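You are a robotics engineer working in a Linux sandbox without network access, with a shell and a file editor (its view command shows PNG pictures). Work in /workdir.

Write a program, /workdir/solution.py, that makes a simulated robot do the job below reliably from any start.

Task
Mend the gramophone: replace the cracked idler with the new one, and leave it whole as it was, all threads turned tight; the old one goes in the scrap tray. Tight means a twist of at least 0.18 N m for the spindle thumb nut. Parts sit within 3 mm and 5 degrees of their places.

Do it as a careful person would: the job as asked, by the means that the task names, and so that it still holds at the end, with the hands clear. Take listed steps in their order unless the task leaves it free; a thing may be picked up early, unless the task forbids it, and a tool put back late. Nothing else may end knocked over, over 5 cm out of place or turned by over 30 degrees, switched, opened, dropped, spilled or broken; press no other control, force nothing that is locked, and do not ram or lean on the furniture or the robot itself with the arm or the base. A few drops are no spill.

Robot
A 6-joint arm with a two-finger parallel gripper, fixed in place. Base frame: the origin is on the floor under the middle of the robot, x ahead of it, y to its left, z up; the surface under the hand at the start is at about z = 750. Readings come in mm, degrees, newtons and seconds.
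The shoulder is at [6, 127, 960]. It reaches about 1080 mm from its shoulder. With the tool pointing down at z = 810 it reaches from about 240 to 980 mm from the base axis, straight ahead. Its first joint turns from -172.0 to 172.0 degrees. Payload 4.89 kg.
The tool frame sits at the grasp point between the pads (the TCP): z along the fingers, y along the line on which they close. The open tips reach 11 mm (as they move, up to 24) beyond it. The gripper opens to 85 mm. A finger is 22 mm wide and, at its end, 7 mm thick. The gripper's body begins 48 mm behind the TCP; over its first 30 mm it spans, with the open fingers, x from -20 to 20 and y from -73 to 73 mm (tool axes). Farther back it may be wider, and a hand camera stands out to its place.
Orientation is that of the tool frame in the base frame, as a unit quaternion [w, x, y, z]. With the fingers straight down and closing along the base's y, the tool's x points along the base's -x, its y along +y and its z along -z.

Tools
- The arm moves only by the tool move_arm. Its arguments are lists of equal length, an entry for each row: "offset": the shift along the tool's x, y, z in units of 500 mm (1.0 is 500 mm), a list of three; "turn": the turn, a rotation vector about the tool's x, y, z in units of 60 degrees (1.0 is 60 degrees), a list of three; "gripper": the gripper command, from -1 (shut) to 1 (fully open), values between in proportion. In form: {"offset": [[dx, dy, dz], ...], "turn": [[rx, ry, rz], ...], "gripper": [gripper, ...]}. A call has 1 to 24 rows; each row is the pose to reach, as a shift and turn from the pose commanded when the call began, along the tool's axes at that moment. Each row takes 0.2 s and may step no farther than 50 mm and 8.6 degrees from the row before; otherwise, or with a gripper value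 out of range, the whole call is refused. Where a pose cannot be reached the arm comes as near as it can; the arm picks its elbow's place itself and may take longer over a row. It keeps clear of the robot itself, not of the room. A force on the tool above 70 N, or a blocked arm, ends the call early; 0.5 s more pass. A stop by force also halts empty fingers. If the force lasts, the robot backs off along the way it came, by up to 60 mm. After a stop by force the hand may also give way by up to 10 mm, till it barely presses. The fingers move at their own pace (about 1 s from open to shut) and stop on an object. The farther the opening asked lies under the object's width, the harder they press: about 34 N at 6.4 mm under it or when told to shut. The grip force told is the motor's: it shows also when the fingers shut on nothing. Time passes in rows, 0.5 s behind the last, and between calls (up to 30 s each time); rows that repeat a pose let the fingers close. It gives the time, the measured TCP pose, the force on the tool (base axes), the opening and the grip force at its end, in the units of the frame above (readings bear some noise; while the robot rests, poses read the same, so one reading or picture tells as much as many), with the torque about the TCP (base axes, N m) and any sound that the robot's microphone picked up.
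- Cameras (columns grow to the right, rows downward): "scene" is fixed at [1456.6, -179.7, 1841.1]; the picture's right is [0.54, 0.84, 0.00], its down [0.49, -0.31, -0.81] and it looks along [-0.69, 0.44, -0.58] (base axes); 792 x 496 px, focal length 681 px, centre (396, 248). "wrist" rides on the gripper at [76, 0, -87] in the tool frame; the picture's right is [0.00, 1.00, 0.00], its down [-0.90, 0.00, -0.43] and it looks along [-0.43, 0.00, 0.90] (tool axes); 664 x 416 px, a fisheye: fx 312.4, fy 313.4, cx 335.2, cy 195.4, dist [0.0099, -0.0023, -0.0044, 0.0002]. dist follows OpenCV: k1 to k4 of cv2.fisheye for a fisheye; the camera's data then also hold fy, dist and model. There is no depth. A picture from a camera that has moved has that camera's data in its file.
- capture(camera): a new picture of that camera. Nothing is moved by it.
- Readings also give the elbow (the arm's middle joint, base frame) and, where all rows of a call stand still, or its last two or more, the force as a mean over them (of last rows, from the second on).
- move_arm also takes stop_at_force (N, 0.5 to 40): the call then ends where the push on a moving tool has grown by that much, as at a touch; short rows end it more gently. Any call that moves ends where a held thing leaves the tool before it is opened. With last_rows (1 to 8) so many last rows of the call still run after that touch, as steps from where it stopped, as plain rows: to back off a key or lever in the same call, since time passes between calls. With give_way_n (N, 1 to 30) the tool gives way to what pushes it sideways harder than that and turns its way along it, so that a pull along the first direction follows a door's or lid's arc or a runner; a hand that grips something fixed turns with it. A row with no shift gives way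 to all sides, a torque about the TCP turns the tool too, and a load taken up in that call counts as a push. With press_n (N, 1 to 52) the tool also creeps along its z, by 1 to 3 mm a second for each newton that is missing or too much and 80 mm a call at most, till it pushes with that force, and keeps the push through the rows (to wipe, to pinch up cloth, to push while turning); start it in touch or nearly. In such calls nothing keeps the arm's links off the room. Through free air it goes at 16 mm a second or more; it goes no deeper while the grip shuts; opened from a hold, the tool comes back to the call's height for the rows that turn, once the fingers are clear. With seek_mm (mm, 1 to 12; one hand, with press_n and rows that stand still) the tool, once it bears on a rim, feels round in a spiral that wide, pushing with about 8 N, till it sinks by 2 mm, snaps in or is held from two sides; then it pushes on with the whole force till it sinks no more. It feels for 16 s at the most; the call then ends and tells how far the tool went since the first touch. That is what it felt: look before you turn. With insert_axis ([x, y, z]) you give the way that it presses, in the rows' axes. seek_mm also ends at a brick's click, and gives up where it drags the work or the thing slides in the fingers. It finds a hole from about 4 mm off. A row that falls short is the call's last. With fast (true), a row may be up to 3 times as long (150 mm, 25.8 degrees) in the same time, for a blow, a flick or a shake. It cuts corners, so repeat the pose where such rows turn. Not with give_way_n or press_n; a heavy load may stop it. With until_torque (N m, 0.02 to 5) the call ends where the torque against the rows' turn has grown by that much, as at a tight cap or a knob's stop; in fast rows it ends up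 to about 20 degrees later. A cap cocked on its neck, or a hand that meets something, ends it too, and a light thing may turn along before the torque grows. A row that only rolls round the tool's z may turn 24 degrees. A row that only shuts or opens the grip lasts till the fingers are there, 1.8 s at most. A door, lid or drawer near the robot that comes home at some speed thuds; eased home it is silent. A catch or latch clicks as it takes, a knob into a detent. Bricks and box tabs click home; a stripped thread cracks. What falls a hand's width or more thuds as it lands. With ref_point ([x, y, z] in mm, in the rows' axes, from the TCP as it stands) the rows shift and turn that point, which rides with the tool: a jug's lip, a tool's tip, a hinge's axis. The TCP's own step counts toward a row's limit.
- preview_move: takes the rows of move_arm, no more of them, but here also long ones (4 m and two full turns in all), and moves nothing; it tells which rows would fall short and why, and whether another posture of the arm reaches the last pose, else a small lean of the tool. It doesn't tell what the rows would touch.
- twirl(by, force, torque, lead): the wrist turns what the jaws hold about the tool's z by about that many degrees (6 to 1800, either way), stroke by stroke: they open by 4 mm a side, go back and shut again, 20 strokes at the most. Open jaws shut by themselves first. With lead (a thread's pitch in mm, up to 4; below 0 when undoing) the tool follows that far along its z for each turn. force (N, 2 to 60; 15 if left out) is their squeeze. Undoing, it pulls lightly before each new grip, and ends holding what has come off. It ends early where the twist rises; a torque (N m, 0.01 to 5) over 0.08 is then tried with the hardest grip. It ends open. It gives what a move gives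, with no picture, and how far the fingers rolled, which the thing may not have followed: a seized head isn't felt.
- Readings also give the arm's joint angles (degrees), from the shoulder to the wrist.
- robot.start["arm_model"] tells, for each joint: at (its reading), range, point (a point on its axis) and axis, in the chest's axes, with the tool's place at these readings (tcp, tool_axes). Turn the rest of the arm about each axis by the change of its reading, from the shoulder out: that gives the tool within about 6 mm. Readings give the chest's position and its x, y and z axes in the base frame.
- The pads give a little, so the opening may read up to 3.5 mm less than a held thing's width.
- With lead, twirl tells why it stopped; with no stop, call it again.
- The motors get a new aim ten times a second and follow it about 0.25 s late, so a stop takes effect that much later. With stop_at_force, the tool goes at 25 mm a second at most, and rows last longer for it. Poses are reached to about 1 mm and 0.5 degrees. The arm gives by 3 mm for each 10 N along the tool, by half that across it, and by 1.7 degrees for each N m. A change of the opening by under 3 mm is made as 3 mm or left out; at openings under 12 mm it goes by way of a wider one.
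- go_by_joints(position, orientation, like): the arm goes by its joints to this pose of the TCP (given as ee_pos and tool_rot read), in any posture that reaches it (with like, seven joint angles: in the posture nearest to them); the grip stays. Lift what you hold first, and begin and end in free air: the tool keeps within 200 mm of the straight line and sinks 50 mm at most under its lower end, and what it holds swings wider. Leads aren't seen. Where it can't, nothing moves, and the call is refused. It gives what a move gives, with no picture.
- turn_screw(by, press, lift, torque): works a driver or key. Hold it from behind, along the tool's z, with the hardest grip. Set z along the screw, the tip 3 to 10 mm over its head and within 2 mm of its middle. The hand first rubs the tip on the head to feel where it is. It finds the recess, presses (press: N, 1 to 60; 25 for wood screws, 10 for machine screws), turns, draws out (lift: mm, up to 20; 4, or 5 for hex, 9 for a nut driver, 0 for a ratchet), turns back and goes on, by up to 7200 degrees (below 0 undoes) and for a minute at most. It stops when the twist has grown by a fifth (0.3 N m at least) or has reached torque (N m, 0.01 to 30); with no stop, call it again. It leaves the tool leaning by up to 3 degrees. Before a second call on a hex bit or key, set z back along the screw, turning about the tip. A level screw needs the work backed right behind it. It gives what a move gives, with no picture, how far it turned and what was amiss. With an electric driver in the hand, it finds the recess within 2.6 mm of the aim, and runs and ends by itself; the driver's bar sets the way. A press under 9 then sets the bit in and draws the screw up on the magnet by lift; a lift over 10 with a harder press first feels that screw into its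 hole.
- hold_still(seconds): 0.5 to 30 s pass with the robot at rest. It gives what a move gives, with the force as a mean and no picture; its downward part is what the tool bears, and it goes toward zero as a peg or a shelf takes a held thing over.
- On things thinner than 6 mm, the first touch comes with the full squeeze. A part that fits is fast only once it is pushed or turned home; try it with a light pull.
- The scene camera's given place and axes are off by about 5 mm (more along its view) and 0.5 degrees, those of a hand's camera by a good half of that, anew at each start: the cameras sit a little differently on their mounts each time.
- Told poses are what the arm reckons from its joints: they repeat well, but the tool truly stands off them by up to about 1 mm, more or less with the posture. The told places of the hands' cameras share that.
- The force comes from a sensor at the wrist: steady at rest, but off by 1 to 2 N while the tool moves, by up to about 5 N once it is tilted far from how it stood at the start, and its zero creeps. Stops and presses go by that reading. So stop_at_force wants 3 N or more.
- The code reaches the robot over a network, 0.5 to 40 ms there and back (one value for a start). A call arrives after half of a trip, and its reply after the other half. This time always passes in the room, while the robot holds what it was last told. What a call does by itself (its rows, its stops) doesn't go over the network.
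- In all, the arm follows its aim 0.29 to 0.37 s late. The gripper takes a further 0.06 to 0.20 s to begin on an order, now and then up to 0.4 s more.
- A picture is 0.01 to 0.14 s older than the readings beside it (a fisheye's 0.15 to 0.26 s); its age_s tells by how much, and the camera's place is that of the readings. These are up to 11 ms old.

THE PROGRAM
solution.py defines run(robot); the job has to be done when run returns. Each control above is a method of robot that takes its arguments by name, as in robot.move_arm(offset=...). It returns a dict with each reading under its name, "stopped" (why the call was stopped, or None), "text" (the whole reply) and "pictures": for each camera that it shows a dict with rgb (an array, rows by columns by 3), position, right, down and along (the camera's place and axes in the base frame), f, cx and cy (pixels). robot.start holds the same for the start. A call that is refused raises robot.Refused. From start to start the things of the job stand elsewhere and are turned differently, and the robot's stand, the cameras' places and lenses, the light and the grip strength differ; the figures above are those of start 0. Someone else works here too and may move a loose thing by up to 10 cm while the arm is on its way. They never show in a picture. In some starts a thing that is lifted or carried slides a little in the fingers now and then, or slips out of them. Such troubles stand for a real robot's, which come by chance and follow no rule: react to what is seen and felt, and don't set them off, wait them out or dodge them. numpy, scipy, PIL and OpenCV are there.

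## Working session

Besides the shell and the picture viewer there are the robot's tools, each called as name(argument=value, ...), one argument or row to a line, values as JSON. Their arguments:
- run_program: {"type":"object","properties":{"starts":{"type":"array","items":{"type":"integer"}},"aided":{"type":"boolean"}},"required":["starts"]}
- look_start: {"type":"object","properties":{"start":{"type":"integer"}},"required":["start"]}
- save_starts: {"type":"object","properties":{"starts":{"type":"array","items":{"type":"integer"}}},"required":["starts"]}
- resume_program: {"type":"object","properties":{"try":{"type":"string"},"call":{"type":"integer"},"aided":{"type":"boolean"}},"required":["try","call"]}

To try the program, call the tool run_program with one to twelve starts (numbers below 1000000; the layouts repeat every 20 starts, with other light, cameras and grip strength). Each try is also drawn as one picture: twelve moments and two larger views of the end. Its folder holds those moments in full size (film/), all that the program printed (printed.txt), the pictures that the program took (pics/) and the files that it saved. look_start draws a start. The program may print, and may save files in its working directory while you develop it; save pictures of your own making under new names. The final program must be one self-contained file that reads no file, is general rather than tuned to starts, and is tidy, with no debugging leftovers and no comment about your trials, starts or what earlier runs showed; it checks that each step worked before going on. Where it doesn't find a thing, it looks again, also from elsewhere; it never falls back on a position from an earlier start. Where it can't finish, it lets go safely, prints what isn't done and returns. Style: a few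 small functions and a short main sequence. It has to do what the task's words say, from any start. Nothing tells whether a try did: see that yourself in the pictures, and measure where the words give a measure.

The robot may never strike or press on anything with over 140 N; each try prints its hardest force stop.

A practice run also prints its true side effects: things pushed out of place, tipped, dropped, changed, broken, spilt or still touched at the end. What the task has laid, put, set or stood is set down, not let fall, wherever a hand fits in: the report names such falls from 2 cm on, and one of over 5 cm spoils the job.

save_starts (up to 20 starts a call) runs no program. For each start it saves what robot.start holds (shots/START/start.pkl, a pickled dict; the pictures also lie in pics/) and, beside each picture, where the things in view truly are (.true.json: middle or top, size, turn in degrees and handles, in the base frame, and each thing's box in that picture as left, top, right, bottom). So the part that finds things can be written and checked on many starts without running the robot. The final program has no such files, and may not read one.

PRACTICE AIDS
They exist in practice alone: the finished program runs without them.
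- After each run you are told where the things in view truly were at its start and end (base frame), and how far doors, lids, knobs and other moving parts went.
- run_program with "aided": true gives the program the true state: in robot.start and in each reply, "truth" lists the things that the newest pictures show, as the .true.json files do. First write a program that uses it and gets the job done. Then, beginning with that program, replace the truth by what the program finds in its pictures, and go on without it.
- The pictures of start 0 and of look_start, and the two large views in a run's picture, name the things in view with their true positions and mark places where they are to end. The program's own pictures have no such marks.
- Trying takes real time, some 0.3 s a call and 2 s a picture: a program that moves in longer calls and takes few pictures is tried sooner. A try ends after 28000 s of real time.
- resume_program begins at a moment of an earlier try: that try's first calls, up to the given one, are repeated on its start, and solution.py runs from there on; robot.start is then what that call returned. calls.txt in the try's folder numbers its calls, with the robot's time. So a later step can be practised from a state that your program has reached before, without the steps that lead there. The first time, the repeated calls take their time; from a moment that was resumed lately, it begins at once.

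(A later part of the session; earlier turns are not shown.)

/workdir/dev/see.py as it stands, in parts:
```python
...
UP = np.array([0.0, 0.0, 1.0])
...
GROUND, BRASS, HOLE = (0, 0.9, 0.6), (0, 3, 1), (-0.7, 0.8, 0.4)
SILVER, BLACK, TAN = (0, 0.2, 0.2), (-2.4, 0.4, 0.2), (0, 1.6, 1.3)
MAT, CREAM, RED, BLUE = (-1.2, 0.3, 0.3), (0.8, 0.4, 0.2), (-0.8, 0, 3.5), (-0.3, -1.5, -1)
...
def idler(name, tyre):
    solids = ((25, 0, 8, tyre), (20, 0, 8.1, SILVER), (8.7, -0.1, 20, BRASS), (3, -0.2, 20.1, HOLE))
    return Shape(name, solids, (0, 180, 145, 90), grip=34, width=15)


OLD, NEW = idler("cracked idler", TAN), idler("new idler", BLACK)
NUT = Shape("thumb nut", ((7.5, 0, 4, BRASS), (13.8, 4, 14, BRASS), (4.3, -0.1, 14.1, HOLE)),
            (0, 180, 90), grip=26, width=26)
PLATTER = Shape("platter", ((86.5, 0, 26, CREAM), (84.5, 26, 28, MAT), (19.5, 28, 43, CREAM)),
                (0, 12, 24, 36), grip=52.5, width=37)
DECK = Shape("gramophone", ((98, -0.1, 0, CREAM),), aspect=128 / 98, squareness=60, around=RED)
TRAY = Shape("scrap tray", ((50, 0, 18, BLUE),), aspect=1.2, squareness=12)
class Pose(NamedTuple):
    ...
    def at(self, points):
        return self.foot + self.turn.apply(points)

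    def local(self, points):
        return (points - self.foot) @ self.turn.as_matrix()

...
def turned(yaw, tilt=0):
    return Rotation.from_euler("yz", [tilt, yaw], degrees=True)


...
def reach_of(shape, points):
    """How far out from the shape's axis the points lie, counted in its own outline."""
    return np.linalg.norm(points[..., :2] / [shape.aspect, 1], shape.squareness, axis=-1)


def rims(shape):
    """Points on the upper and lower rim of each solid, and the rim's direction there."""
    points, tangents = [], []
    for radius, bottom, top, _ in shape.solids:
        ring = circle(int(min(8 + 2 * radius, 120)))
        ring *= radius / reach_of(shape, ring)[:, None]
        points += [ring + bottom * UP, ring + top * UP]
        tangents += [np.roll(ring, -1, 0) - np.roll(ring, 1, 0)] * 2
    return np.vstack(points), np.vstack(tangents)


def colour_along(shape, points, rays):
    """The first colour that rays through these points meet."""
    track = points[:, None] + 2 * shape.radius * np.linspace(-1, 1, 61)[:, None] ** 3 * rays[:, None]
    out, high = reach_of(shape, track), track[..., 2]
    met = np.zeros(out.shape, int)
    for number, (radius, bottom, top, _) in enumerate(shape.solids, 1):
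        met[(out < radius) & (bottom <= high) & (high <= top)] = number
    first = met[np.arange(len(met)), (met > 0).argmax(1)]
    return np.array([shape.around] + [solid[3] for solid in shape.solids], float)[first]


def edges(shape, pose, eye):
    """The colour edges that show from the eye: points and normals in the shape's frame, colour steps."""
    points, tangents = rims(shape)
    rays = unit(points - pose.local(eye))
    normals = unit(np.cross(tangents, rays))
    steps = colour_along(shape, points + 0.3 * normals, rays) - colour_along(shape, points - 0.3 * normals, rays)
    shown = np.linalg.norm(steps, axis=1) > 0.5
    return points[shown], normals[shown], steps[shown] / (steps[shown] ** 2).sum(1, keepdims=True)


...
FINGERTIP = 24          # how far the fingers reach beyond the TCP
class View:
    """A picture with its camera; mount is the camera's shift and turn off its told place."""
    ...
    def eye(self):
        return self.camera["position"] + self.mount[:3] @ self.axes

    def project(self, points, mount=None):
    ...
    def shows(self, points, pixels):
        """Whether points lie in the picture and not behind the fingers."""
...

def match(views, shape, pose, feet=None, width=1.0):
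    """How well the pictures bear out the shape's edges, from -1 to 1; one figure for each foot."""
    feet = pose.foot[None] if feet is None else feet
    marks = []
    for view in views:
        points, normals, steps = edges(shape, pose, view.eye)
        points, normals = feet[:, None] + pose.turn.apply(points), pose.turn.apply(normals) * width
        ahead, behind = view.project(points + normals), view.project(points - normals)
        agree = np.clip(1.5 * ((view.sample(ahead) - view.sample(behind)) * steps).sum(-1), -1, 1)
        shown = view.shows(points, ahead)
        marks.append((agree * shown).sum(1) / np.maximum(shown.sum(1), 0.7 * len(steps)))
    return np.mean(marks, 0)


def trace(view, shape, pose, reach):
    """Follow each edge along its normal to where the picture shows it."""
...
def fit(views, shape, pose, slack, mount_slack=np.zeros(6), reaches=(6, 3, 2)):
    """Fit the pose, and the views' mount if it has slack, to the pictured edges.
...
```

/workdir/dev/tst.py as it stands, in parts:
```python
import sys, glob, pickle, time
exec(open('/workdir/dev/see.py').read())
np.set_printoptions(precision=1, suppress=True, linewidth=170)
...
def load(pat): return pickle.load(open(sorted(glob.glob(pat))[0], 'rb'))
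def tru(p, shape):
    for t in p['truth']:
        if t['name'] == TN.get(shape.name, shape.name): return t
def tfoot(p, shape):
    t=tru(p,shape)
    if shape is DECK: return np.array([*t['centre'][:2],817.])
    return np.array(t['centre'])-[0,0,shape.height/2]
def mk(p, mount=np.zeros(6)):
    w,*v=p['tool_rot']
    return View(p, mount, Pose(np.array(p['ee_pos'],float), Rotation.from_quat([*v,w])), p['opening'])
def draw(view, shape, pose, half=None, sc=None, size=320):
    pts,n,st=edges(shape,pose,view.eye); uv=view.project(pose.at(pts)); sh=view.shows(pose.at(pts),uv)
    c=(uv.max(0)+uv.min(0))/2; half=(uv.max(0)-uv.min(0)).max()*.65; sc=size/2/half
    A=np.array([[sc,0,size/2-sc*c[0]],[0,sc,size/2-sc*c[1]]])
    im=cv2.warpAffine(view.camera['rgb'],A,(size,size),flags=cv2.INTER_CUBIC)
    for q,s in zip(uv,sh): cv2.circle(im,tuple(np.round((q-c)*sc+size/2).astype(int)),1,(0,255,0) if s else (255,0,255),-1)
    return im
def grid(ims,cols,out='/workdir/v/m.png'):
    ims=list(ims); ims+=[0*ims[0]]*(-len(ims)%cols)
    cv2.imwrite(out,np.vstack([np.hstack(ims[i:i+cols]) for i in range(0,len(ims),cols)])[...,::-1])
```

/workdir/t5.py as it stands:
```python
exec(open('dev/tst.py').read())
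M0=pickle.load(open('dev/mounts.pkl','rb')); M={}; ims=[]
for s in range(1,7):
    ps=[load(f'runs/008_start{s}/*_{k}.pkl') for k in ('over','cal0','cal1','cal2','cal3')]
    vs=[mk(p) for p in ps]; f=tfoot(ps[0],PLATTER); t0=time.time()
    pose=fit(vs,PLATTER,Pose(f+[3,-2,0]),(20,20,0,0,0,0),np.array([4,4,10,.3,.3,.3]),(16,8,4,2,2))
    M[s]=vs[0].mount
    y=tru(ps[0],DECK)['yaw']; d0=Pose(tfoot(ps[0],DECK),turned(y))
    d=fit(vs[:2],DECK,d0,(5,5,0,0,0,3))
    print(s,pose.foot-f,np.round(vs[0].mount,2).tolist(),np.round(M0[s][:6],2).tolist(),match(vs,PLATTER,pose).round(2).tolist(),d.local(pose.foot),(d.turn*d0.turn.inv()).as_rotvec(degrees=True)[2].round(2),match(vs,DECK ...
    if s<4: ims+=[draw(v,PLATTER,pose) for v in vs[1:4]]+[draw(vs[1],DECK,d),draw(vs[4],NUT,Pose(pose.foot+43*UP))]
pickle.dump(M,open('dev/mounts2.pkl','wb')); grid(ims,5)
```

View /workdir/v/m.png

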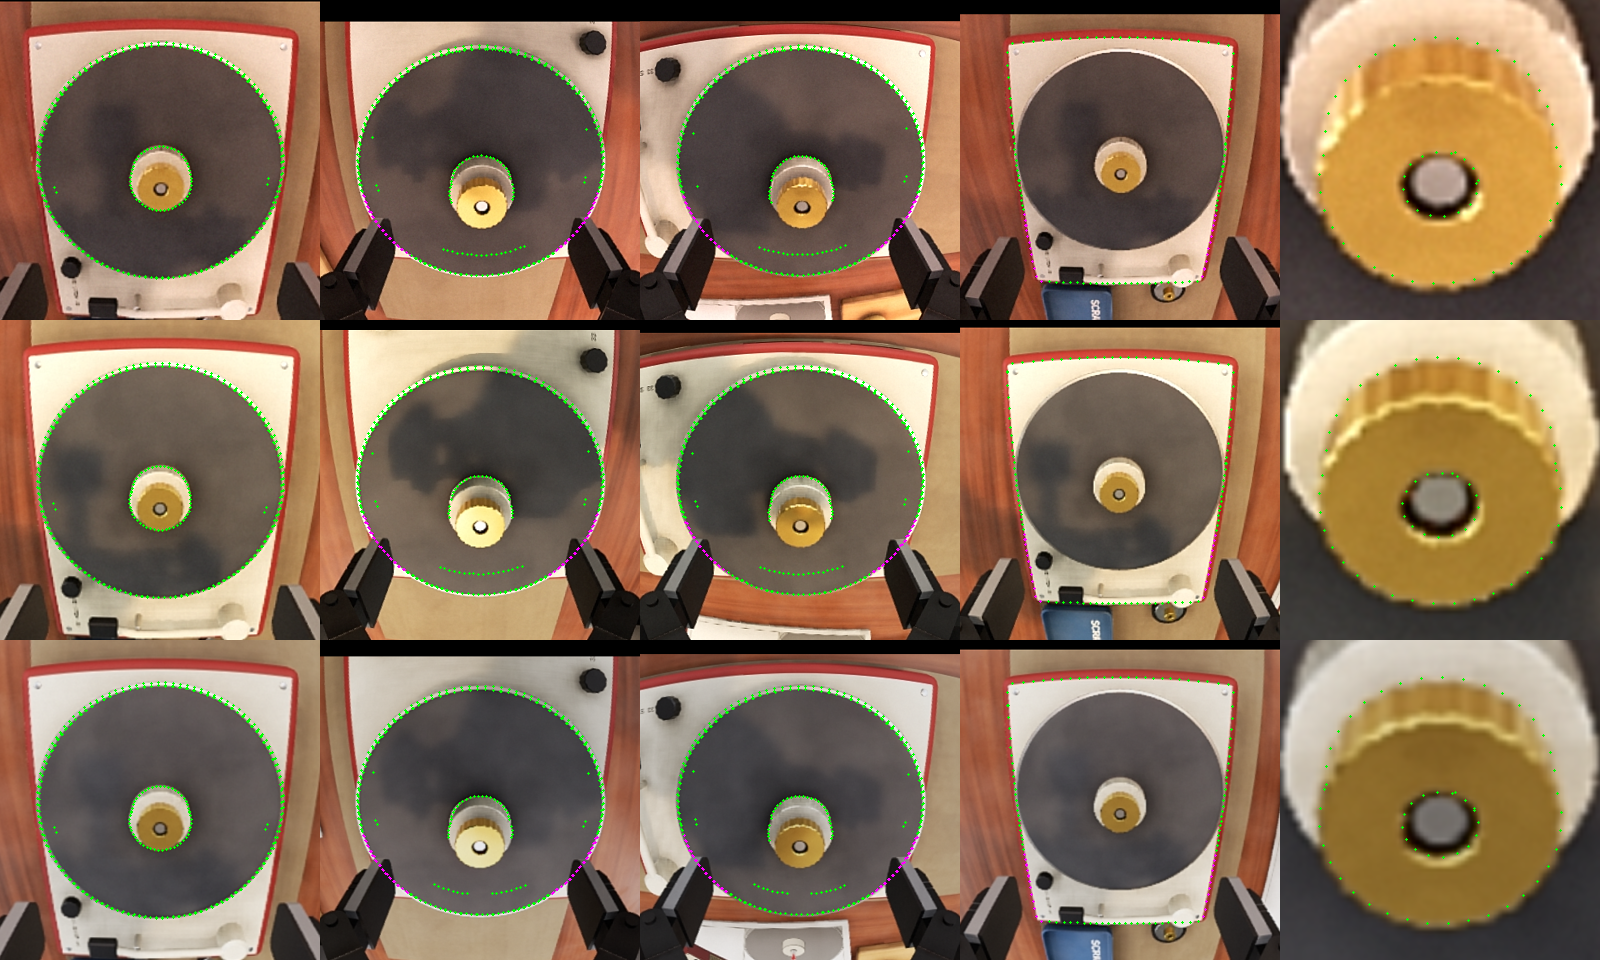

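```bash
cd /workdir && python3 - <<'E'
s=open('dev/see.py').read()
a=s.index('def colour_along'); b=s.index('def edges(')
s=s[:a]+'''def colour_along(shape, points, rays):
    """The first colour that rays through these points meet."""
    colours, nearest = np.tile(np.array(shape.around, float), (len(points), 1)), np.full(len(points), 1e9)
    for radius, bottom, top, colour in shape.solids:
        runs = (np.linspace(bottom, top, 16) - points[:, 2:]) / (rays[:, 2:] + 1e-9)
        inside = reach_of(shape, points[:, None] + runs[..., None] * rays[:, None]) < radius
        entry = np.where(inside, runs, np.inf).min(1)
        colours[entry <= nearest] = colour
        nearest = np.minimum(nearest, entry)
    return colours


'''+s[b:]
s=s.replace('''((86.5, 0, 26, CREAM), (84.5, 26, 28, MAT), (19.5, 28, 43, CREAM)),
                (0, 12, 24, 36), grip=52.5, width=37)''','''((84.5, 27.9, 28, MAT), (19.5, 28, 43, CREAM)),
                (0, 12, 24, 36), grip=52.5, width=37)''')
s=s.replace('''        points += [ring + bottom * UP, ring + top * UP]
        tangents += [np.roll(ring, -1, 0) - np.roll(ring, 1, 0)] * 2
''','''        for level in {bottom, top}:
            points.append(ring + level * UP)
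            tangents.append(np.roll(ring, -1, 0) - np.roll(ring, 1, 0))
''').replace('(84.5, 27.9, 28, MAT)','(84.5, 28, 28, MAT)').replace('(98, -0.1, 0, CREAM)','(98, 0, 0, CREAM)')
s=s.replace('(20, 0, 8.1, SILVER), (8.7, -0.1, 20, BRASS), (3, -0.2, 20.1, HOLE)','(20, 0, 8, SILVER), (8.7, 0, 20, BRASS), (3, 0, 20, HOLE)').replace('(4.3, -0.1, 14.1, HOLE)','(4.3, 0, 14, HOLE)')
s=s.replace('width=1.0','width=1.5')
open('dev/see.py','w').write(s)
s=open('dev/tst.py').read()
s=s.replace("return np.array(t['centre'])-[0,0,shape.height/2]","return np.array(t['centre'])-[0,0,21 if shape is PLATTER else shape.height/2]")
open('dev/tst.py','w').write(s)
E
python3 t5.py; cat > t6.py <<'E'
exec(open('dev/tst.py').read())
M=pickle.load(open('dev/mounts2.pkl','rb')); ims=[]
for tag,shape,other in (('platoff',PLATTER,None),('old',OLD,NEW),('new',NEW,OLD),('platon',PLATTER,None),('nuton',NUT,None)):
  for s in (1,3,4,5,6):
    ps=[load(f'runs/008_start{s}/*_{tag}_{k}.pkl') for k in ('far','near')]
    vs=[mk(p,M[s]) for p in ps]; f=tfoot(ps[1],shape)
    g=Pose(f+[1.5,-1,0])
    a=fit(vs,shape,g,(3,3,0,0,0,0)); b=fit(vs,shape,g,(3,3,5,0,0,0)); c=fit(vs,shape,g,(3,3,5,8,8,0))
    print(tag,s,a.foot-f,b.foot-f,c.foot-f,round(c.tilt,1),[match([v],shape,a).round(2)[0].item() for v in vs],[match([v],other,a).round(2)[0].item() for v in vs] if other else '')
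    ims.append(draw(vs[1],shape,a))
grid(ims,5)
E
python3 t6.py
```

```text
1 [-0.3  0.4  0. ] [-2.17, 1.81, 2.4, 0.03, 0.28, 0.16] [-2.37, 1.71, 2.38, 0.03, 0.33, 0.1] [0.95] [-29.2  -0.2   5. ] -0.23 [0.62] 0.2
2 [-0.7 -1.6  0. ] [0.42, -0.15, -6.03, -0.05, 0.26, 0.13] [0.3, -0.32, -6.41, -0.07, 0.27, 0.17] [0.94] [-29.2  -0.2   5. ] -0.26 [0.63] 0.2
3 [-0.6 -0.3  0. ] [0.14, 0.91, -2.38, 0.22, 0.09, 0.04] [0.25, 0.92, -2.0, 0.25, 0.04, 0.17] [0.93] [-29.2   0.    5. ] 0.03 [0.6] 0.2
4 [ 0.3 -0.1  0. ] [-1.5, 3.95, -3.06, 0.31, 0.21, 0.1] [-2.33, 3.93, -1.9, 0.34, 0.44, -0.07] [0.91] [-29.1  -0.    5. ] -0.13 [0.58] 0.3
5 [ 0.7 -0.2  0. ] [2.03, -0.52, -12.87, -0.14, 0.39, 0.19] [3.09, -0.77, -12.36, -0.18, 0.05, 1.03] [0.92] [-28.8  -0.1   5. ] 0.41 [0.59] 0.2
6 [ 0.1 -1.5  0. ] [0.01, -2.53, -11.71, -0.15, 0.3, 0.12] [-0.57, -2.58, -11.03, -0.14, 0.46, -0.06] [0.93] [-28.9  -0.1   5. ] 0.38 [0.59] 0.2
platoff 1 [-0.4  0.6  0. ] [-0.4  0.5  0.6] [-0.3  0.5  0.6] 0.5 [1.0, 0.96] 
platoff 3 [-0.9 -0.3  0. ] [-0.9 -0.3  0.5] [-0.7 -0.3  0.5] 0.7 [0.99, 0.96] 
platoff 4 [0.5 0.1 0. ] [0.6 0.1 1. ] [0.7 0.1 0.9] 0.4 [0.97, 0.91] 
platoff 5 [ 0.5 -0.1  0. ] [ 0.5 -0.1  0.4] [ 0.6 -0.1  0.4] 0.5 [0.96, 0.92] 
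platoff 6 [-0.  -1.3  0. ] [-0.1 -1.4  0.8] [ 0.1 -1.4  0.8] 0.5 [0.97, 0.92] 
old 1 [-0.9  0.8  0. ] [-1.5  0.8  1.7] [-1.5  0.9  1.7] 2.2 [0.91, 0.95] [0.38, 0.48]
old 3 [-0.9 -0.9  0. ] [-1.2 -0.9  1. ] [-0.8 -0.9  0.1] 2.3 [0.92, 0.94] [0.27, 0.34]
old 4 [0.4 0.2 0. ] [-0.1  0.2  1.4] [0.3 0.3 0.6] 3.8 [0.87, 0.92] [0.27, 0.38]
old 5 [-0.   0.3  0. ] [ 0.2  0.2 -0.5] [ 0.6  0.1 -1.1] 3.4 [0.87, 0.92] [0.2, 0.23]
old 6 [-0.9 -0.6  0. ] [-1.3 -0.6  0.9] [-1.2 -0.7  0.7] 1.5 [0.89, 0.94] [0.25, 0.35]
new 1 [-0.   0.3  0. ] [-0.1 -0.2  2.3] [-0.3  0.1  1.4] 3.3 [0.9, 1.0] [0.07, -0.03]
new 3 [-0.6 -1.1  0. ] [-0.5 -1.8  1.7] [-0.6 -1.4  0.7] 4.5 [0.89, 0.99] [-0.08, -0.16]
new 4 [ 0.9 -0.7  0. ] [ 0.9 -1.5  2.6] [ 0.8 -1.1  1.7] 2.4 [0.82, 0.98] [0.1, -0.05]
new 5 [0.2 0.2 0. ] [ 0.2 -0.4  1.8] [0.3 0.1 1. ] 5.6 [0.89, 0.99] [-0.1, -0.19]
new 6 [-0.1 -1.   0. ] [-0.2 -1.5  2.1] [-0.2 -1.2  0.9] 4.3 [0.91, 0.99] [0.04, -0.09]
platon 1 [-0.5  0.3  0. ] [-0.6  0.3 -1.2] [-1.   0.3 -1. ] 1.2 [0.68, 0.91] 
platon 3 [-0.5 -1.   0. ] [-0.6 -1.3 -1.6] [-1.1 -1.2 -1.2] 1.4 [0.69, 0.92] 
platon 4 [0.9 0.2 0. ] [ 0.9  0.1 -0.8] [ 0.3  0.4 -1.1] 1.6 [0.65, 0.85] 
platon 5 [ 0.  -0.2  0. ] [ 0.  -0.1 -0.1] [-0.4 -0.  -0.5] 1.1 [0.72, 0.92] 
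platon 6 [ 0.2 -1.1  0. ] [ 0.2 -1.2 -0.7] [-0.4 -0.9 -0.8] 1.4 [0.67, 0.92] 
nuton 1 [0.5 1.1 0. ] [ 0.2 -0.4  3.5] [-0.3 -0.9  2.1] 6.3 [0.59, 0.93] 
nuton 3 [-0.5 -1.4  0. ] [-0.5 -1.9  1.1] [-0.8 -2.7  1.4] 6.2 [0.77, 0.98] 
nuton 4 [-0.  -0.2  0. ] [-0.  -1.9  2.9] [ 0.2 -3.2  4. ] 8.3 [0.51, 0.94] 
nuton 5 [0.5 0.3 0. ] [ 0.4 -0.7  1.4] [-0.1 -1.6  1.9] 8.5 [0.75, 0.98] 
nuton 6 [-0.7 -0.9  0. ] [-0.8 -2.1  2. ] [-0.9 -3.4  2.7] 7.5 [0.59, 0.98] 
```

View /workdir/v/m.png

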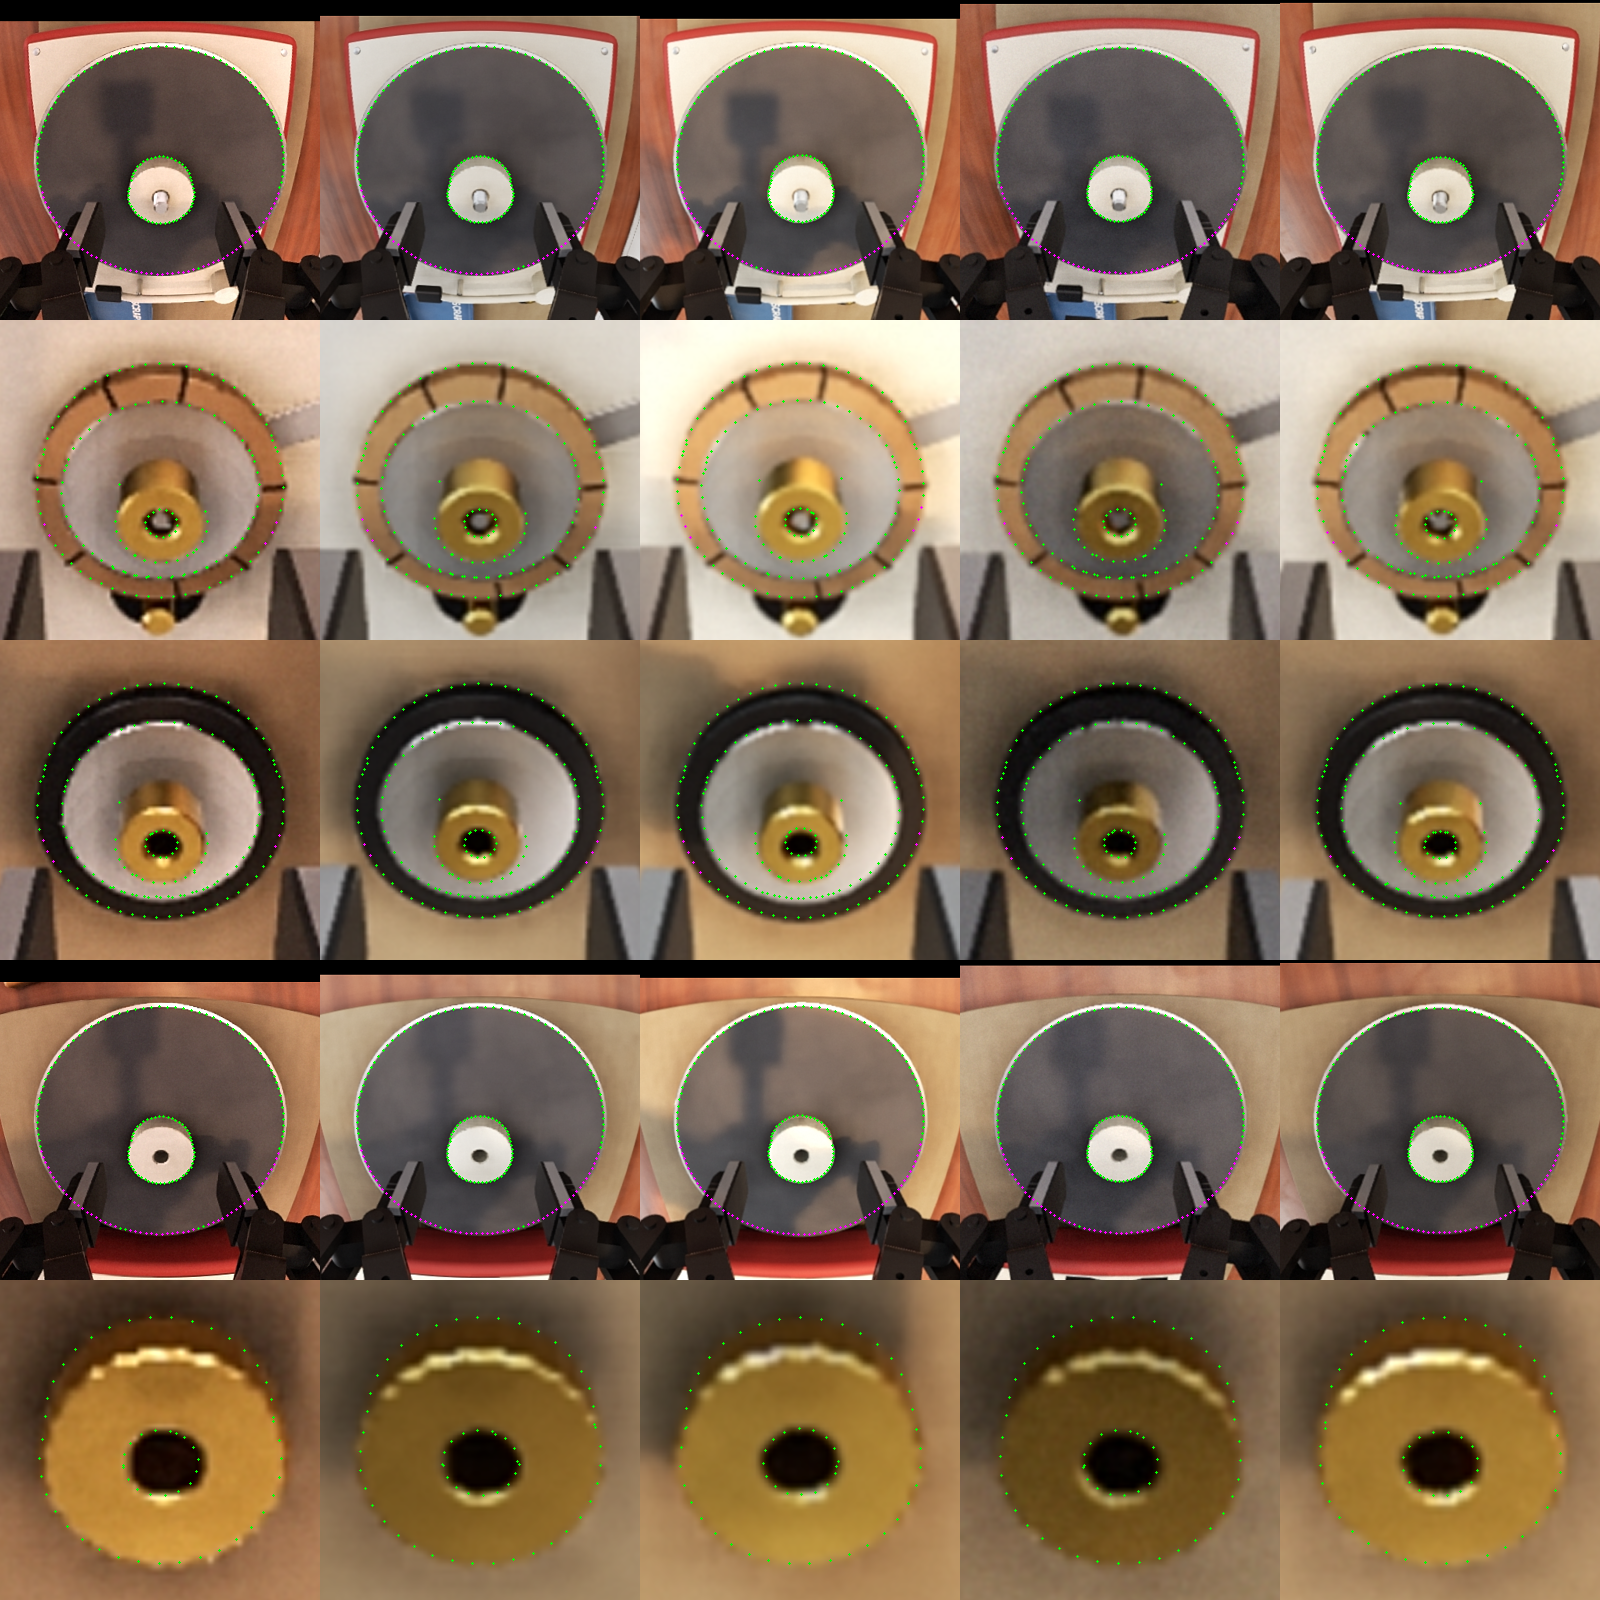

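```bash
cd /workdir && cat > t7.py <<'E'
exec(open('dev/tst.py').read())
from scipy.optimize import minimize
M=pickle.load(open('dev/mounts2.pkl','rb'))
np.set_printoptions(precision=2)
def cost(shape, sets, slack):
    c=0
    for vs,g in sets:
        p=fit(vs,shape,g,slack,reaches=(3,))
        for v in vs:
            pts,px,ac=trace(v,shape,p,3); gap=((v.project(p.at(pts))-px)*ac).sum(1); c+=np.mean(np.arctan(gap)**2)/len(vs)
    return c/len(sets)
S=(1,3,4,5,6)
def sets(tag,shape,ks=('far','near')):
    out=[]
    for s in S:
        ps=[load(f'runs/008_start{s}/*_{tag}{k}.pkl') for k in ks]; vs=[mk(p,M[s]) for p in ps]
        g=Pose(tfoot(ps[-1],shape),turned(tru(ps[-1],shape)['yaw'] if shape is DECK else 0))
        out.append((vs,fit(vs,shape,g,(3,3,0,0,0,3*(shape is DECK)))))
    return out
def opt(name,make,x0,ss,slack):
    x0=np.array(x0,float)
    r=minimize(lambda x:cost(make(x),ss,slack),x0,method='Nelder-Mead',options=dict(maxfev=70,initial_simplex=np.vstack([x0,x0+np.eye(len(x0))*.6])))
    print(name,r.x,round(r.fun,3),round(cost(make(x0),ss,slack),3),flush=True)
opt('deck',lambda x:DECK._replace(solids=((x[0],x[2],x[2],CREAM),),aspect=x[1]/x[0]),[98,128,0],sets('',DECK,('cal0','cal1','cal2','cal3','deck','old_near','platon_held')),(3,3,0,0,0,3))
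opt('nut',lambda x:NUT._replace(solids=((7.5,0,4,BRASS),(x[0],x[1],x[2],BRASS),(x[3],0,x[2],HOLE))),[13.8,4,14,4.3],sets('nuton_',NUT),(3,3,0,0,0,0))
mkid=lambda t:lambda x:OLD._replace(solids=((x[0],x[1],x[2],t),(x[3],0,x[2],SILVER),(x[4],x[2],x[5],BRASS),(3,0,x[5],HOLE)))
opt('old',mkid(TAN),[25,0.5,8,20,8.5,19.5],sets('old_',OLD),(3,3,0,0,0,0))
opt('new',mkid(BLACK),[25,0.5,8,20,8.5,19.5],sets('new_',NEW),(3,3,0,0,0,0))
opt('plat',lambda x:PLATTER._replace(solids=((84.5,28,28,MAT),(x[0],28,x[1],CREAM))),[19.5,43],sets('platoff_',PLATTER)+sets('platon_',PLATTER),(3,3,0,0,0,0))
E
time python3 t7.py
```

```text
deck [ 98.09 128.48   0.13] 0.208 0.232
nut [14.31  2.65 14.01  6.27] 0.277 0.447
old [25.08  0.59  7.79 20.19  7.81 20.47] 0.215 0.319
new [24.98  2.79  9.35 20.43  7.68 18.39] 0.232 0.436
plat [19.83 43.15] 0.22 0.296
real	0m39.089s
user	0m38.230s
sys	0m0.334s
```

```bash
cd /workdir && python3 - <<'E'
s=open('dev/see.py').read()
s=s.replace('((25, 0, 8, tyre), (20, 0, 8, SILVER), (8.7, 0, 20, BRASS), (3, 0, 20, HOLE))','((25, 1, 8, tyre), (20.2, 0, 8, SILVER), (8, 8, 20, BRASS), (3, 0, 20, HOLE))')
s=s.replace('(13.8, 4, 14, BRASS), (4.3, 0, 14, HOLE)','(14, 3.5, 14, BRASS), (4.4, 0, 14, HOLE)')
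s=s.replace('((84.5, 28, 28, MAT), (19.5, 28, 43, CREAM))','((86.5, 0, 26, GROUND), (84.5, 28, 28, MAT), (19.8, 28, 43, CREAM))')
s=s.replace('((98, 0, 0, CREAM),), aspect=128 / 98','((98, 0, 0, CREAM),), aspect=1.31')
s+='''

def search(views, shape, centres, turns, width):
    """The best place among these for each turn, as (match, pose), best first."""
    found = []
    for turn in turns:
        feet = centres - turn.apply(shape.height / 2 * UP)
        marks = np.concatenate([match(views, shape, Pose(part[len(part) // 2], turn), part, width)
                                for part in np.array_split(feet, 1 + len(feet) // 4000)])
        found.append((marks.max(), Pose(feet[marks.argmax()], turn)))
    return sorted(found, key=lambda entry: -entry[0])


def grid(centre, span, step, rises=(0,)):
    across = np.arange(-(span // step), span // step + 1) * step
    return centre + np.stack(np.meshgrid(across, across, rises), -1).reshape(-1, 3)
'''
open('dev/see.py','w').write(s)
s=open('dev/tst.py').read().replace('def grid(','def sheet(')
open('dev/tst.py','w').write(s)
E
sed -i 's/grid(ims/sheet(ims/' t5.py t6.py; python3 t5.py >/dev/null; python3 t6.py | awk 'NR%2==0'; cat > t8.py <<'E'
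exec(open('dev/tst.py').read())
import json
for s in range(40):
    st=load(f'shots/{s}/start.pkl'); v=View(st['pictures']['scene']); p={'truth':json.load(open(glob.glob(f'shots/{s}/pics/*scene.true.json')[0]))['things']}
    f=tfoot(p,PLATTER); t0=time.time()
    c=grid(np.array([0,0,843.5]),950,6); c=c[np.hypot(*c[:,:2].T)<950]; c=c[v.shows(c,v.project(c))]
    m,b=search([v],PLATTER,c,[turned(0)],5)[0]; t1=time.time()-t0
    c=c[np.hypot(*(c-b.foot)[:,:2].T)>60]; m2,b2=search([v],PLATTER,c,[turned(0)],5)[0]
    print(s,len(c),round(m,2),(b.foot-f)[:2],round(m2,2),round(t1,1),end=' | ' if s%2==0 else '\n')
E
python3 t8.py
```

```text
platoff 3 [-0.9 -0.4  0. ] [-0.9 -0.3  0.4] [-0.7 -0.3  0.3] 0.6 [0.99, 0.83] 
platoff 5 [ 0.5 -0.2  0. ] [ 0.5 -0.2  0.3] [ 0.6 -0.1  0.2] 0.4 [0.97, 0.75] 
old 1 [-1.   0.8  0. ] [-1.5  0.8  1.3] [-1.7  0.8  1.5] 0.7 [0.9, 0.94] [0.4, 0.49]
old 4 [0.4 0.2 0. ] [0.  0.2 0.8] [-0.1  0.2  1. ] 0.7 [0.87, 0.92] [0.31, 0.4]
old 6 [-0.9 -0.6  0. ] [-1.3 -0.6  0.7] [-1.5 -0.6  1. ] 1.0 [0.89, 0.93] [0.3, 0.37]
new 3 [-0.4 -1.2  0. ] [-0.4 -1.9  1.4] [-0.5 -1.9  1.4] 0.9 [0.91, 0.99] [-0.0, -0.07]
new 5 [0.2 0.2 0. ] [ 0.2 -0.3  1.1] [ 0.1 -0.2  0.8] 1.0 [0.91, 0.98] [-0.02, -0.09]
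platon 1 [-0.5  0.2  0. ] [-0.5  0.2 -0.2] [-1.   0.4 -0.6] 1.5 [0.7, 0.73] 
platon 4 [1.  0.3 0. ] [1.  0.3 0.3] [ 0.3  0.5 -0.9] 1.7 [0.67, 0.71] 
platon 6 [ 0.2 -1.1  0. ] [ 0.2 -1.1  0.3] [-0.5 -0.9 -0.3] 1.7 [0.68, 0.75] 
nuton 3 [-0.4 -1.6  0. ] [-0.5 -1.4 -0.3] [-0.9 -2.1 -0. ] 8.2 [0.77, 0.98] 
nuton 5 [ 0.4 -0.   0. ] [ 0.4 -0.1  0.2] [0.4 0.6 1.5] 11.6 [0.77, 0.97] 
0 50518 0.82 [-9. 17.] 0.45 1.4 | 1 34366 0.9 [ 3. -3.] 0.4 0.9
2 25153 0.95 [-4.  4.] 0.4 0.6 | 3 35190 0.97 [-13.  -8.] 0.5 1.0
4 44172 0.78 [-5. 10.] 0.39 1.4 | 5 24074 0.88 [-2.  5.] 0.43 0.7
6 22351 0.96 [-5. -2.] 0.39 0.6 | 7 27943 0.72 [ 5. -7.] 0.46 0.7
8 25820 0.88 [-7. 13.] 0.39 0.7 | 9 40389 0.9 [-14.   6.] 0.44 1.1
10 35906 0.91 [ 4. 17.] 0.4 1.0 | 11 18685 0.92 [-10. -11.] 0.34 0.5
12 49955 0.67 [-19.  16.] 0.42 1.3 | 13 44344 0.93 [-13.  11.] 0.45 1.2
14 26086 0.85 [ 2. -5.] 0.39 0.7 | 15 37700 0.61 [ -1. -17.] 0.44 1.0
16 19899 0.79 [3. 2.] 0.38 0.6 | 17 37827 0.75 [9. 0.] 0.44 1.1
18 34109 0.94 [  0. -15.] 0.38 1.0 | 19 37002 0.73 [ 1. -9.] 0.48 1.0
20 36573 0.89 [-9. 11.] 0.4 1.0 | 21 16509 0.97 [15. -3.] 0.3 0.5
22 35863 0.79 [-10.  10.] 0.51 1.0 | 23 37233 0.88 [-1.  4.] 0.4 1.0
24 13679 0.96 [-5. -8.] 0.36 0.4 | 25 36224 0.92 [-2. -1.] 0.39 1.0
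26 26204 0.77 [13. -8.] 0.42 0.7 | 27 21989 0.96 [-19.  -7.] 0.33 0.6
28 26985 0.96 [-1.  1.] 0.38 0.8 | 29 33105 0.8 [-14.   6.] 0.4 0.9
30 29011 0.74 [4. 5.] 0.44 0.8 | 31 24145 0.87 [ 8. -5.] 0.35 0.7
32 33460 0.88 [-1. -8.] 0.46 1.1 | 33 47609 0.86 [-7.  5.] 0.43 1.4
34 37488 0.9 [-4. -5.] 0.42 1.0 | 35 37037 0.86 [-25.   7.] 0.41 1.1
36 29882 0.76 [ 3. -4.] 0.46 0.8 | 37 31946 0.69 [-3. -6.] 0.39 0.9
38 24795 0.88 [-12.   3.] 0.4 0.7 | 39 35523 0.62 [ 7. -9.] 0.4 1.0
```

```bash
cd /workdir && cat > t9.py <<'E'
exec(open('dev/tst.py').read())
M=pickle.load(open('dev/mounts2.pkl','rb'))
p=load('runs/008_start3/*_platon_near.pkl'); v=mk(p,M[3]); a=fit([v],PLATTER,Pose(tfoot(p,PLATTER)),(3,3,0,0,0,0))
pts,n,st=edges(PLATTER,a,v.eye)
from collections import Counter
print(Counter((round(np.hypot(*q[:2]),1).item(),q[2].item()) for q in pts))
E
python3 t9.py
```

```text
Counter({(84.5, 28.0): 120, (86.5, 26.0): 44, (19.8, 43.0): 30, (19.8, 28.0): 22, (86.5, 0.0): 10})
```

```bash
cd /workdir && sed -i 's/((86.5, 0, 26, GROUND), (84.5, 28, 28, MAT)/((84.5, 28, 28, MAT)/' dev/see.py && cat > dev/act.py <<'E'


# ---------------------------------------------------------------- the arm

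class Trouble(Exception):
    """A step did not go as it should."""


class Arm:
    """The hand's pose is a point, a yaw, and a lean about its closing line (camera up is positive)."""

    def __init__(self, robot):
        self.robot, self.reading = robot, robot.start
        self.jaws, self.held, self.mount = 85, None, np.zeros(6)

    @property
    def hand(self):
        return Pose(np.array(self.reading["ee_pos"], float), Rotation.from_quat(np.roll(self.reading["tool_rot"], -1)))

    @property
    def angles(self):
        joints, axes = self.reading["joint angles"], self.hand.turn.as_matrix()
        yaw = wrapped(np.degrees(np.arctan2(-axes[0, 1], axes[1, 1])), joints[0] - joints[-1])
        return np.array([yaw, np.degrees(np.arctan2(axes[2, 0], -axes[2, 2]))])

    def send(self, poses, **options):
        hand = self.hand
        self.reading = self.robot.move_arm(
            offset=[(hand.local(pose.foot) / 500).tolist() for pose in poses],
            turn=[((hand.turn.inv() * pose.turn).as_rotvec(degrees=True) / 60).tolist() for pose in poses],
            gripper=[self.jaws / 42.5 - 1] * len(poses), **options)
        if self.held and ("left the tool" in (self.reading["stopped"] or "") or self.reading["opening"] < 8):
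            part, self.held = self.held, None
            raise Trouble(f"the {part.name} slipped out of the fingers")

    def move(self, track, angles=None, step=30):
        """Go through the track's points, turning evenly to the given yaw and lean."""
        track = np.vstack([self.hand.foot, track])
        first, last = self.angles, self.angles if angles is None else np.array(angles, float)
        run = np.r_[0, np.cumsum(np.linalg.norm(np.diff(track, axis=0), axis=1) + 1e-6)]
        count = int(max(run[-1] / step, np.linalg.norm(last - first) / 7)) + 1
        shares = np.r_[np.arange(1, count + 1) / count, 1, 1]
        poses = [hand_at([np.interp(share * run[-1], run, column) for column in track.T], *first + share * (last - first))
                 for share in shares]
        for start in range(0, len(poses), 24):
            rows = poses[start:start + 24]
            self.send(rows)
            if self.reading["stopped"] or np.linalg.norm(self.hand.foot - rows[-1].foot) > 8:
                raise Trouble(f"the arm fell short of {rows[-1].foot.round()}: {self.reading['stopped']}")

    def feel(self, goal, step=2):
        """Go slowly to the goal; True if a touch came first."""
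        hand = self.hand
        count = min(int(np.linalg.norm(goal - hand.foot) / step) + 1, 24)
        self.send([Pose(point, hand.turn) for point in np.linspace(hand.foot, goal, count + 1)[1:]], stop_at_force=5)
        return bool(self.reading["stopped"])

    def set_jaws(self, opening):
        self.jaws = opening
        self.send([self.hand])

    def look(self):
        self.reading = self.robot.hold_still(seconds=0.5)
        picture = self.robot.capture(camera="wrist")["pictures"]["wrist"]
        return View(picture, self.mount, self.hand, self.reading["opening"])


def hand_at(point, yaw, lean=0):
    return Pose(np.array(point, float), turned(yaw, 180 + lean))


def wrapped(angle, middle):
    return (angle - middle + 180) % 360 - 180 + middle


# ---------------------------------------------------------------- the bench

BOARD = 761             # top of the repair board
REACH = 915             # how far from the base axis the hand can work
# The gramophone in its own frame: origin where the spindle leaves the deck, x toward the tone arm.
DECK_HEIGHT, DECK_MIDDLE, SEAT, PILOT, SPINDLE_TOP = 56, 29.3, 5, 55, 60
BODY = (-105, 165, -105, 105, 0)
FITTINGS = ((-4, 4, -4, 4, SPINDLE_TOP), (-36, 1, -49, -40, 24), (95, 152, -90, 82, 30))
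IDLER_PLACE, FREE_SIDE = (-33, -44, SEAT), (-295, -105, -115, 155)


class Bench:
    """What the robot knows of the bench, and how it moves and looks over it."""

    def __init__(self, arm):
        self.arm, self.frame, self.known = arm, None, {}

    def relief(self, points, margin, without=None, boxes=(BODY, *FITTINGS), slope=1.5):
        """The height to stay above at these points; all things count as wider by the margin, with sloping sides."""
        x, y, _ = self.frame.local(points).T
        humps = [(self.frame.foot[2] + top, np.hypot(x - np.clip(x, x0, x1), y - np.clip(y, y0, y1)))
                 for x0, x1, y0, y1, top in boxes]
        for shape, pose in self.known.items():
            if shape not in (without, DECK):
                for radius, _, top, _ in shape.solids:
                    middle = pose.at(top * UP)
                    crest = max(middle[2], pose.foot[2]) + radius * np.sin(np.radians(pose.tilt))
                    humps.append((crest, np.hypot(*(points - middle)[:, :2].T) - radius * shape.aspect))
        return np.max([np.full(len(points), BOARD)] + [top - slope * np.maximum(gap - margin, 0) for top, gap in humps], 0)

    def travel(self, goal, yaw):
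        """Bring the TCP to the goal, or as low over it as is safe, clear of all known things."""
        arm = self.arm
        below, margin = (arm.held.grip, max(arm.held.radius, 25)) if arm.held else (FINGERTIP, arm.jaws / 2 + 10)
        goal = goal * np.r_[[min(1, REACH / np.hypot(*goal[:2]))] * 2, 1] if goal[2] > 900 else goal
        track = np.linspace(arm.hand.foot, goal, 40)
        track[:, 2] = np.maximum(track[:, 2], self.relief(track, margin + 10, arm.held) + 12 + below)
        arm.move([track[0]], step=8)
        arm.move(track, (yaw, 0), step=20 if arm.held else 35)
E
grep -h "stopped\|left the tool\|LOST" runs/008_start*/printed.txt | cut -c1-200 | head -5; python3 - <<'E'
import pickle
s=pickle.load(open('/workdir/shots/3/start.pkl','rb')); print({k:(v if k not in('pictures','arm_model','text') else '') for k,v in s.items()})
E
cat /workdir/runs/008_start3/calls.txt | head -20; tail -12 /workdir/runs/008_start3/printed.txt | cut -c1-250
```

```text
touch 27.8 [81.3, 602.8, 903.4] -7 op 0.0 F [0.2, 0.1, 0.2] stopped in row 9: the force on the tool changed by 
 257.4 [427.0, 631.0, 789.5] 83 op 26.0 F [0.2, -0.1, 0.5] stopped in row 6: the force on the tool changed by  [ 0.1 -0.  21.5] 0
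 290.4 [-118.5, 647.7, 812.1] -7 op 36.8 F [0.0, -0.4, -2.5] stopped in row 8: the force on the tool changed by  [-0.6 -0.7 30.1] 0
 331.0 [340.2, 509.9, 807.1] -7 op 14.8 F [-0.2, 1.0, -0.4] stopped in row 3: the force on the tool changed by  [ 0.4  0.  32.1] 0
 365.2 [43.1, 563.0, 858.2] -7 op 14.8 F [0.0, 0.5, 0.5] stopped in row 16: the force on the tool changed b  [ 0.1 -0.  26.2] 0
{'stopped': None, 'text': '', 't': 0.0, 'ee_pos': [79.7, 501.6, 1112.3], 'tool_rot': [0.0, 0.0, 1.0, 0.001], 'contact_force': [0.0, -0.2, 0.3], 'torque': [0.03, 0.0, 0.0], 'opening': 85.1, 'grasp_force': 0.1, 'joint angles': [72.3, -1.0, 0.0, 95.5, 94.5, 89.9, 72.3], 'elbow': [51.1, -5.1, 1385.1], 'chest position': [-0.2, 0.2, 960.1], 'chest axes': [[1.0, -0.0002, 0.0], [0.0002, 1.0, 0.0], [0.0, 0.0, 1.0]], 'pictures': '', 'arm_model': ''}
1 1.5 s move_arm
2 2.5 s hold_still
3 2.5 s capture
4 4.1 s move_arm
5 5.1 s hold_still
6 5.1 s capture
7 10.4 s move_arm
8 11.8 s move_arm
9 12.8 s hold_still
10 12.8 s capture
11 16.3 s move_arm
12 17.3 s hold_still
13 17.3 s capture
14 20.8 s move_arm
15 21.8 s hold_still
16 21.8 s capture
17 23.6 s move_arm
18 25.8 s move_arm
19 26.6 s move_arm
20 28.1 s move_arm
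 406.9 [120.5, 482.2, 910.5] -4 op 25.6 F [0.2, 0.1, -0.2]   [ 0.6 -0.2 19.5] 0
 408.2 [121.2, 481.3, 911.3] -4 op 25.6 F [0.1, 0.5, -0.6]   [ 0.3 -0.4 19.3] 0
 409.4 [121.3, 483.0, 911.4] -4 op 25.6 F [0.4, 0.1, -0.6]   [ 0.2 -0.1 19.4] 1
 412.6 [121.5, 482.5, 899.0] -4 op 25.6 F [0.3, 0.3, 0.2] stopped in row 8: the force on the tool changed by  [ 0.3 -0.5 20. ] 0
twirl 478.6 [120.9, 483.0, 896.8] -84 op 39.2 F [-0.5, -0.2, -0.6]  {'fingers rolled': 980.0, 'strokes': 6} [-1.   0.1 20.8] 0
 481.8 [120.7, 482.4, 897.0] -4 op 39.2 F [0.0, -0.2, -0.7]   [-0.3 -0.4 21. ] 0
twirl 546.3 [121.2, 482.7, 895.3] -84 op 41.2 F [0.1, 0.5, 0.0]  {'fingers rolled': 980.0, 'strokes': 6} [-0.6  0.  22.3] 0
 549.4 [120.8, 481.8, 895.6] -4 op 41.2 F [0.2, 0.2, -0.2]   [-0.1  0.1 22.6] 0
twirl 575.8 [120.4, 482.2, 895.3] 20 op 41.2 F [0.6, -0.1, -0.3] the twist at the wrist rose to the torque asked fo {'fingers rolled': 211.0, 'strokes': 3} [-0.4 -0.5 23.3] 0
 577.5 [121.3, 481.7, 891.4] -4 op 41.2 F [-0.1, 0.0, 0.2]   [ 0.4  0.2 19.4] 0
 578.3 [121.3, 481.7, 891.5] -4 op 41.2 F [0.0, 0.1, 0.1]   [ 0.4  0.2 19.5] 0
left {'name': 'spindle thumb nut', 'centre': [121.0, 482.0, 872.0], 'size': [26.0, 26.0, 14.0], 'yaw': -116.0, 'tilt': 0, 'foot_top_z': [865.0, 879.0]}
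```

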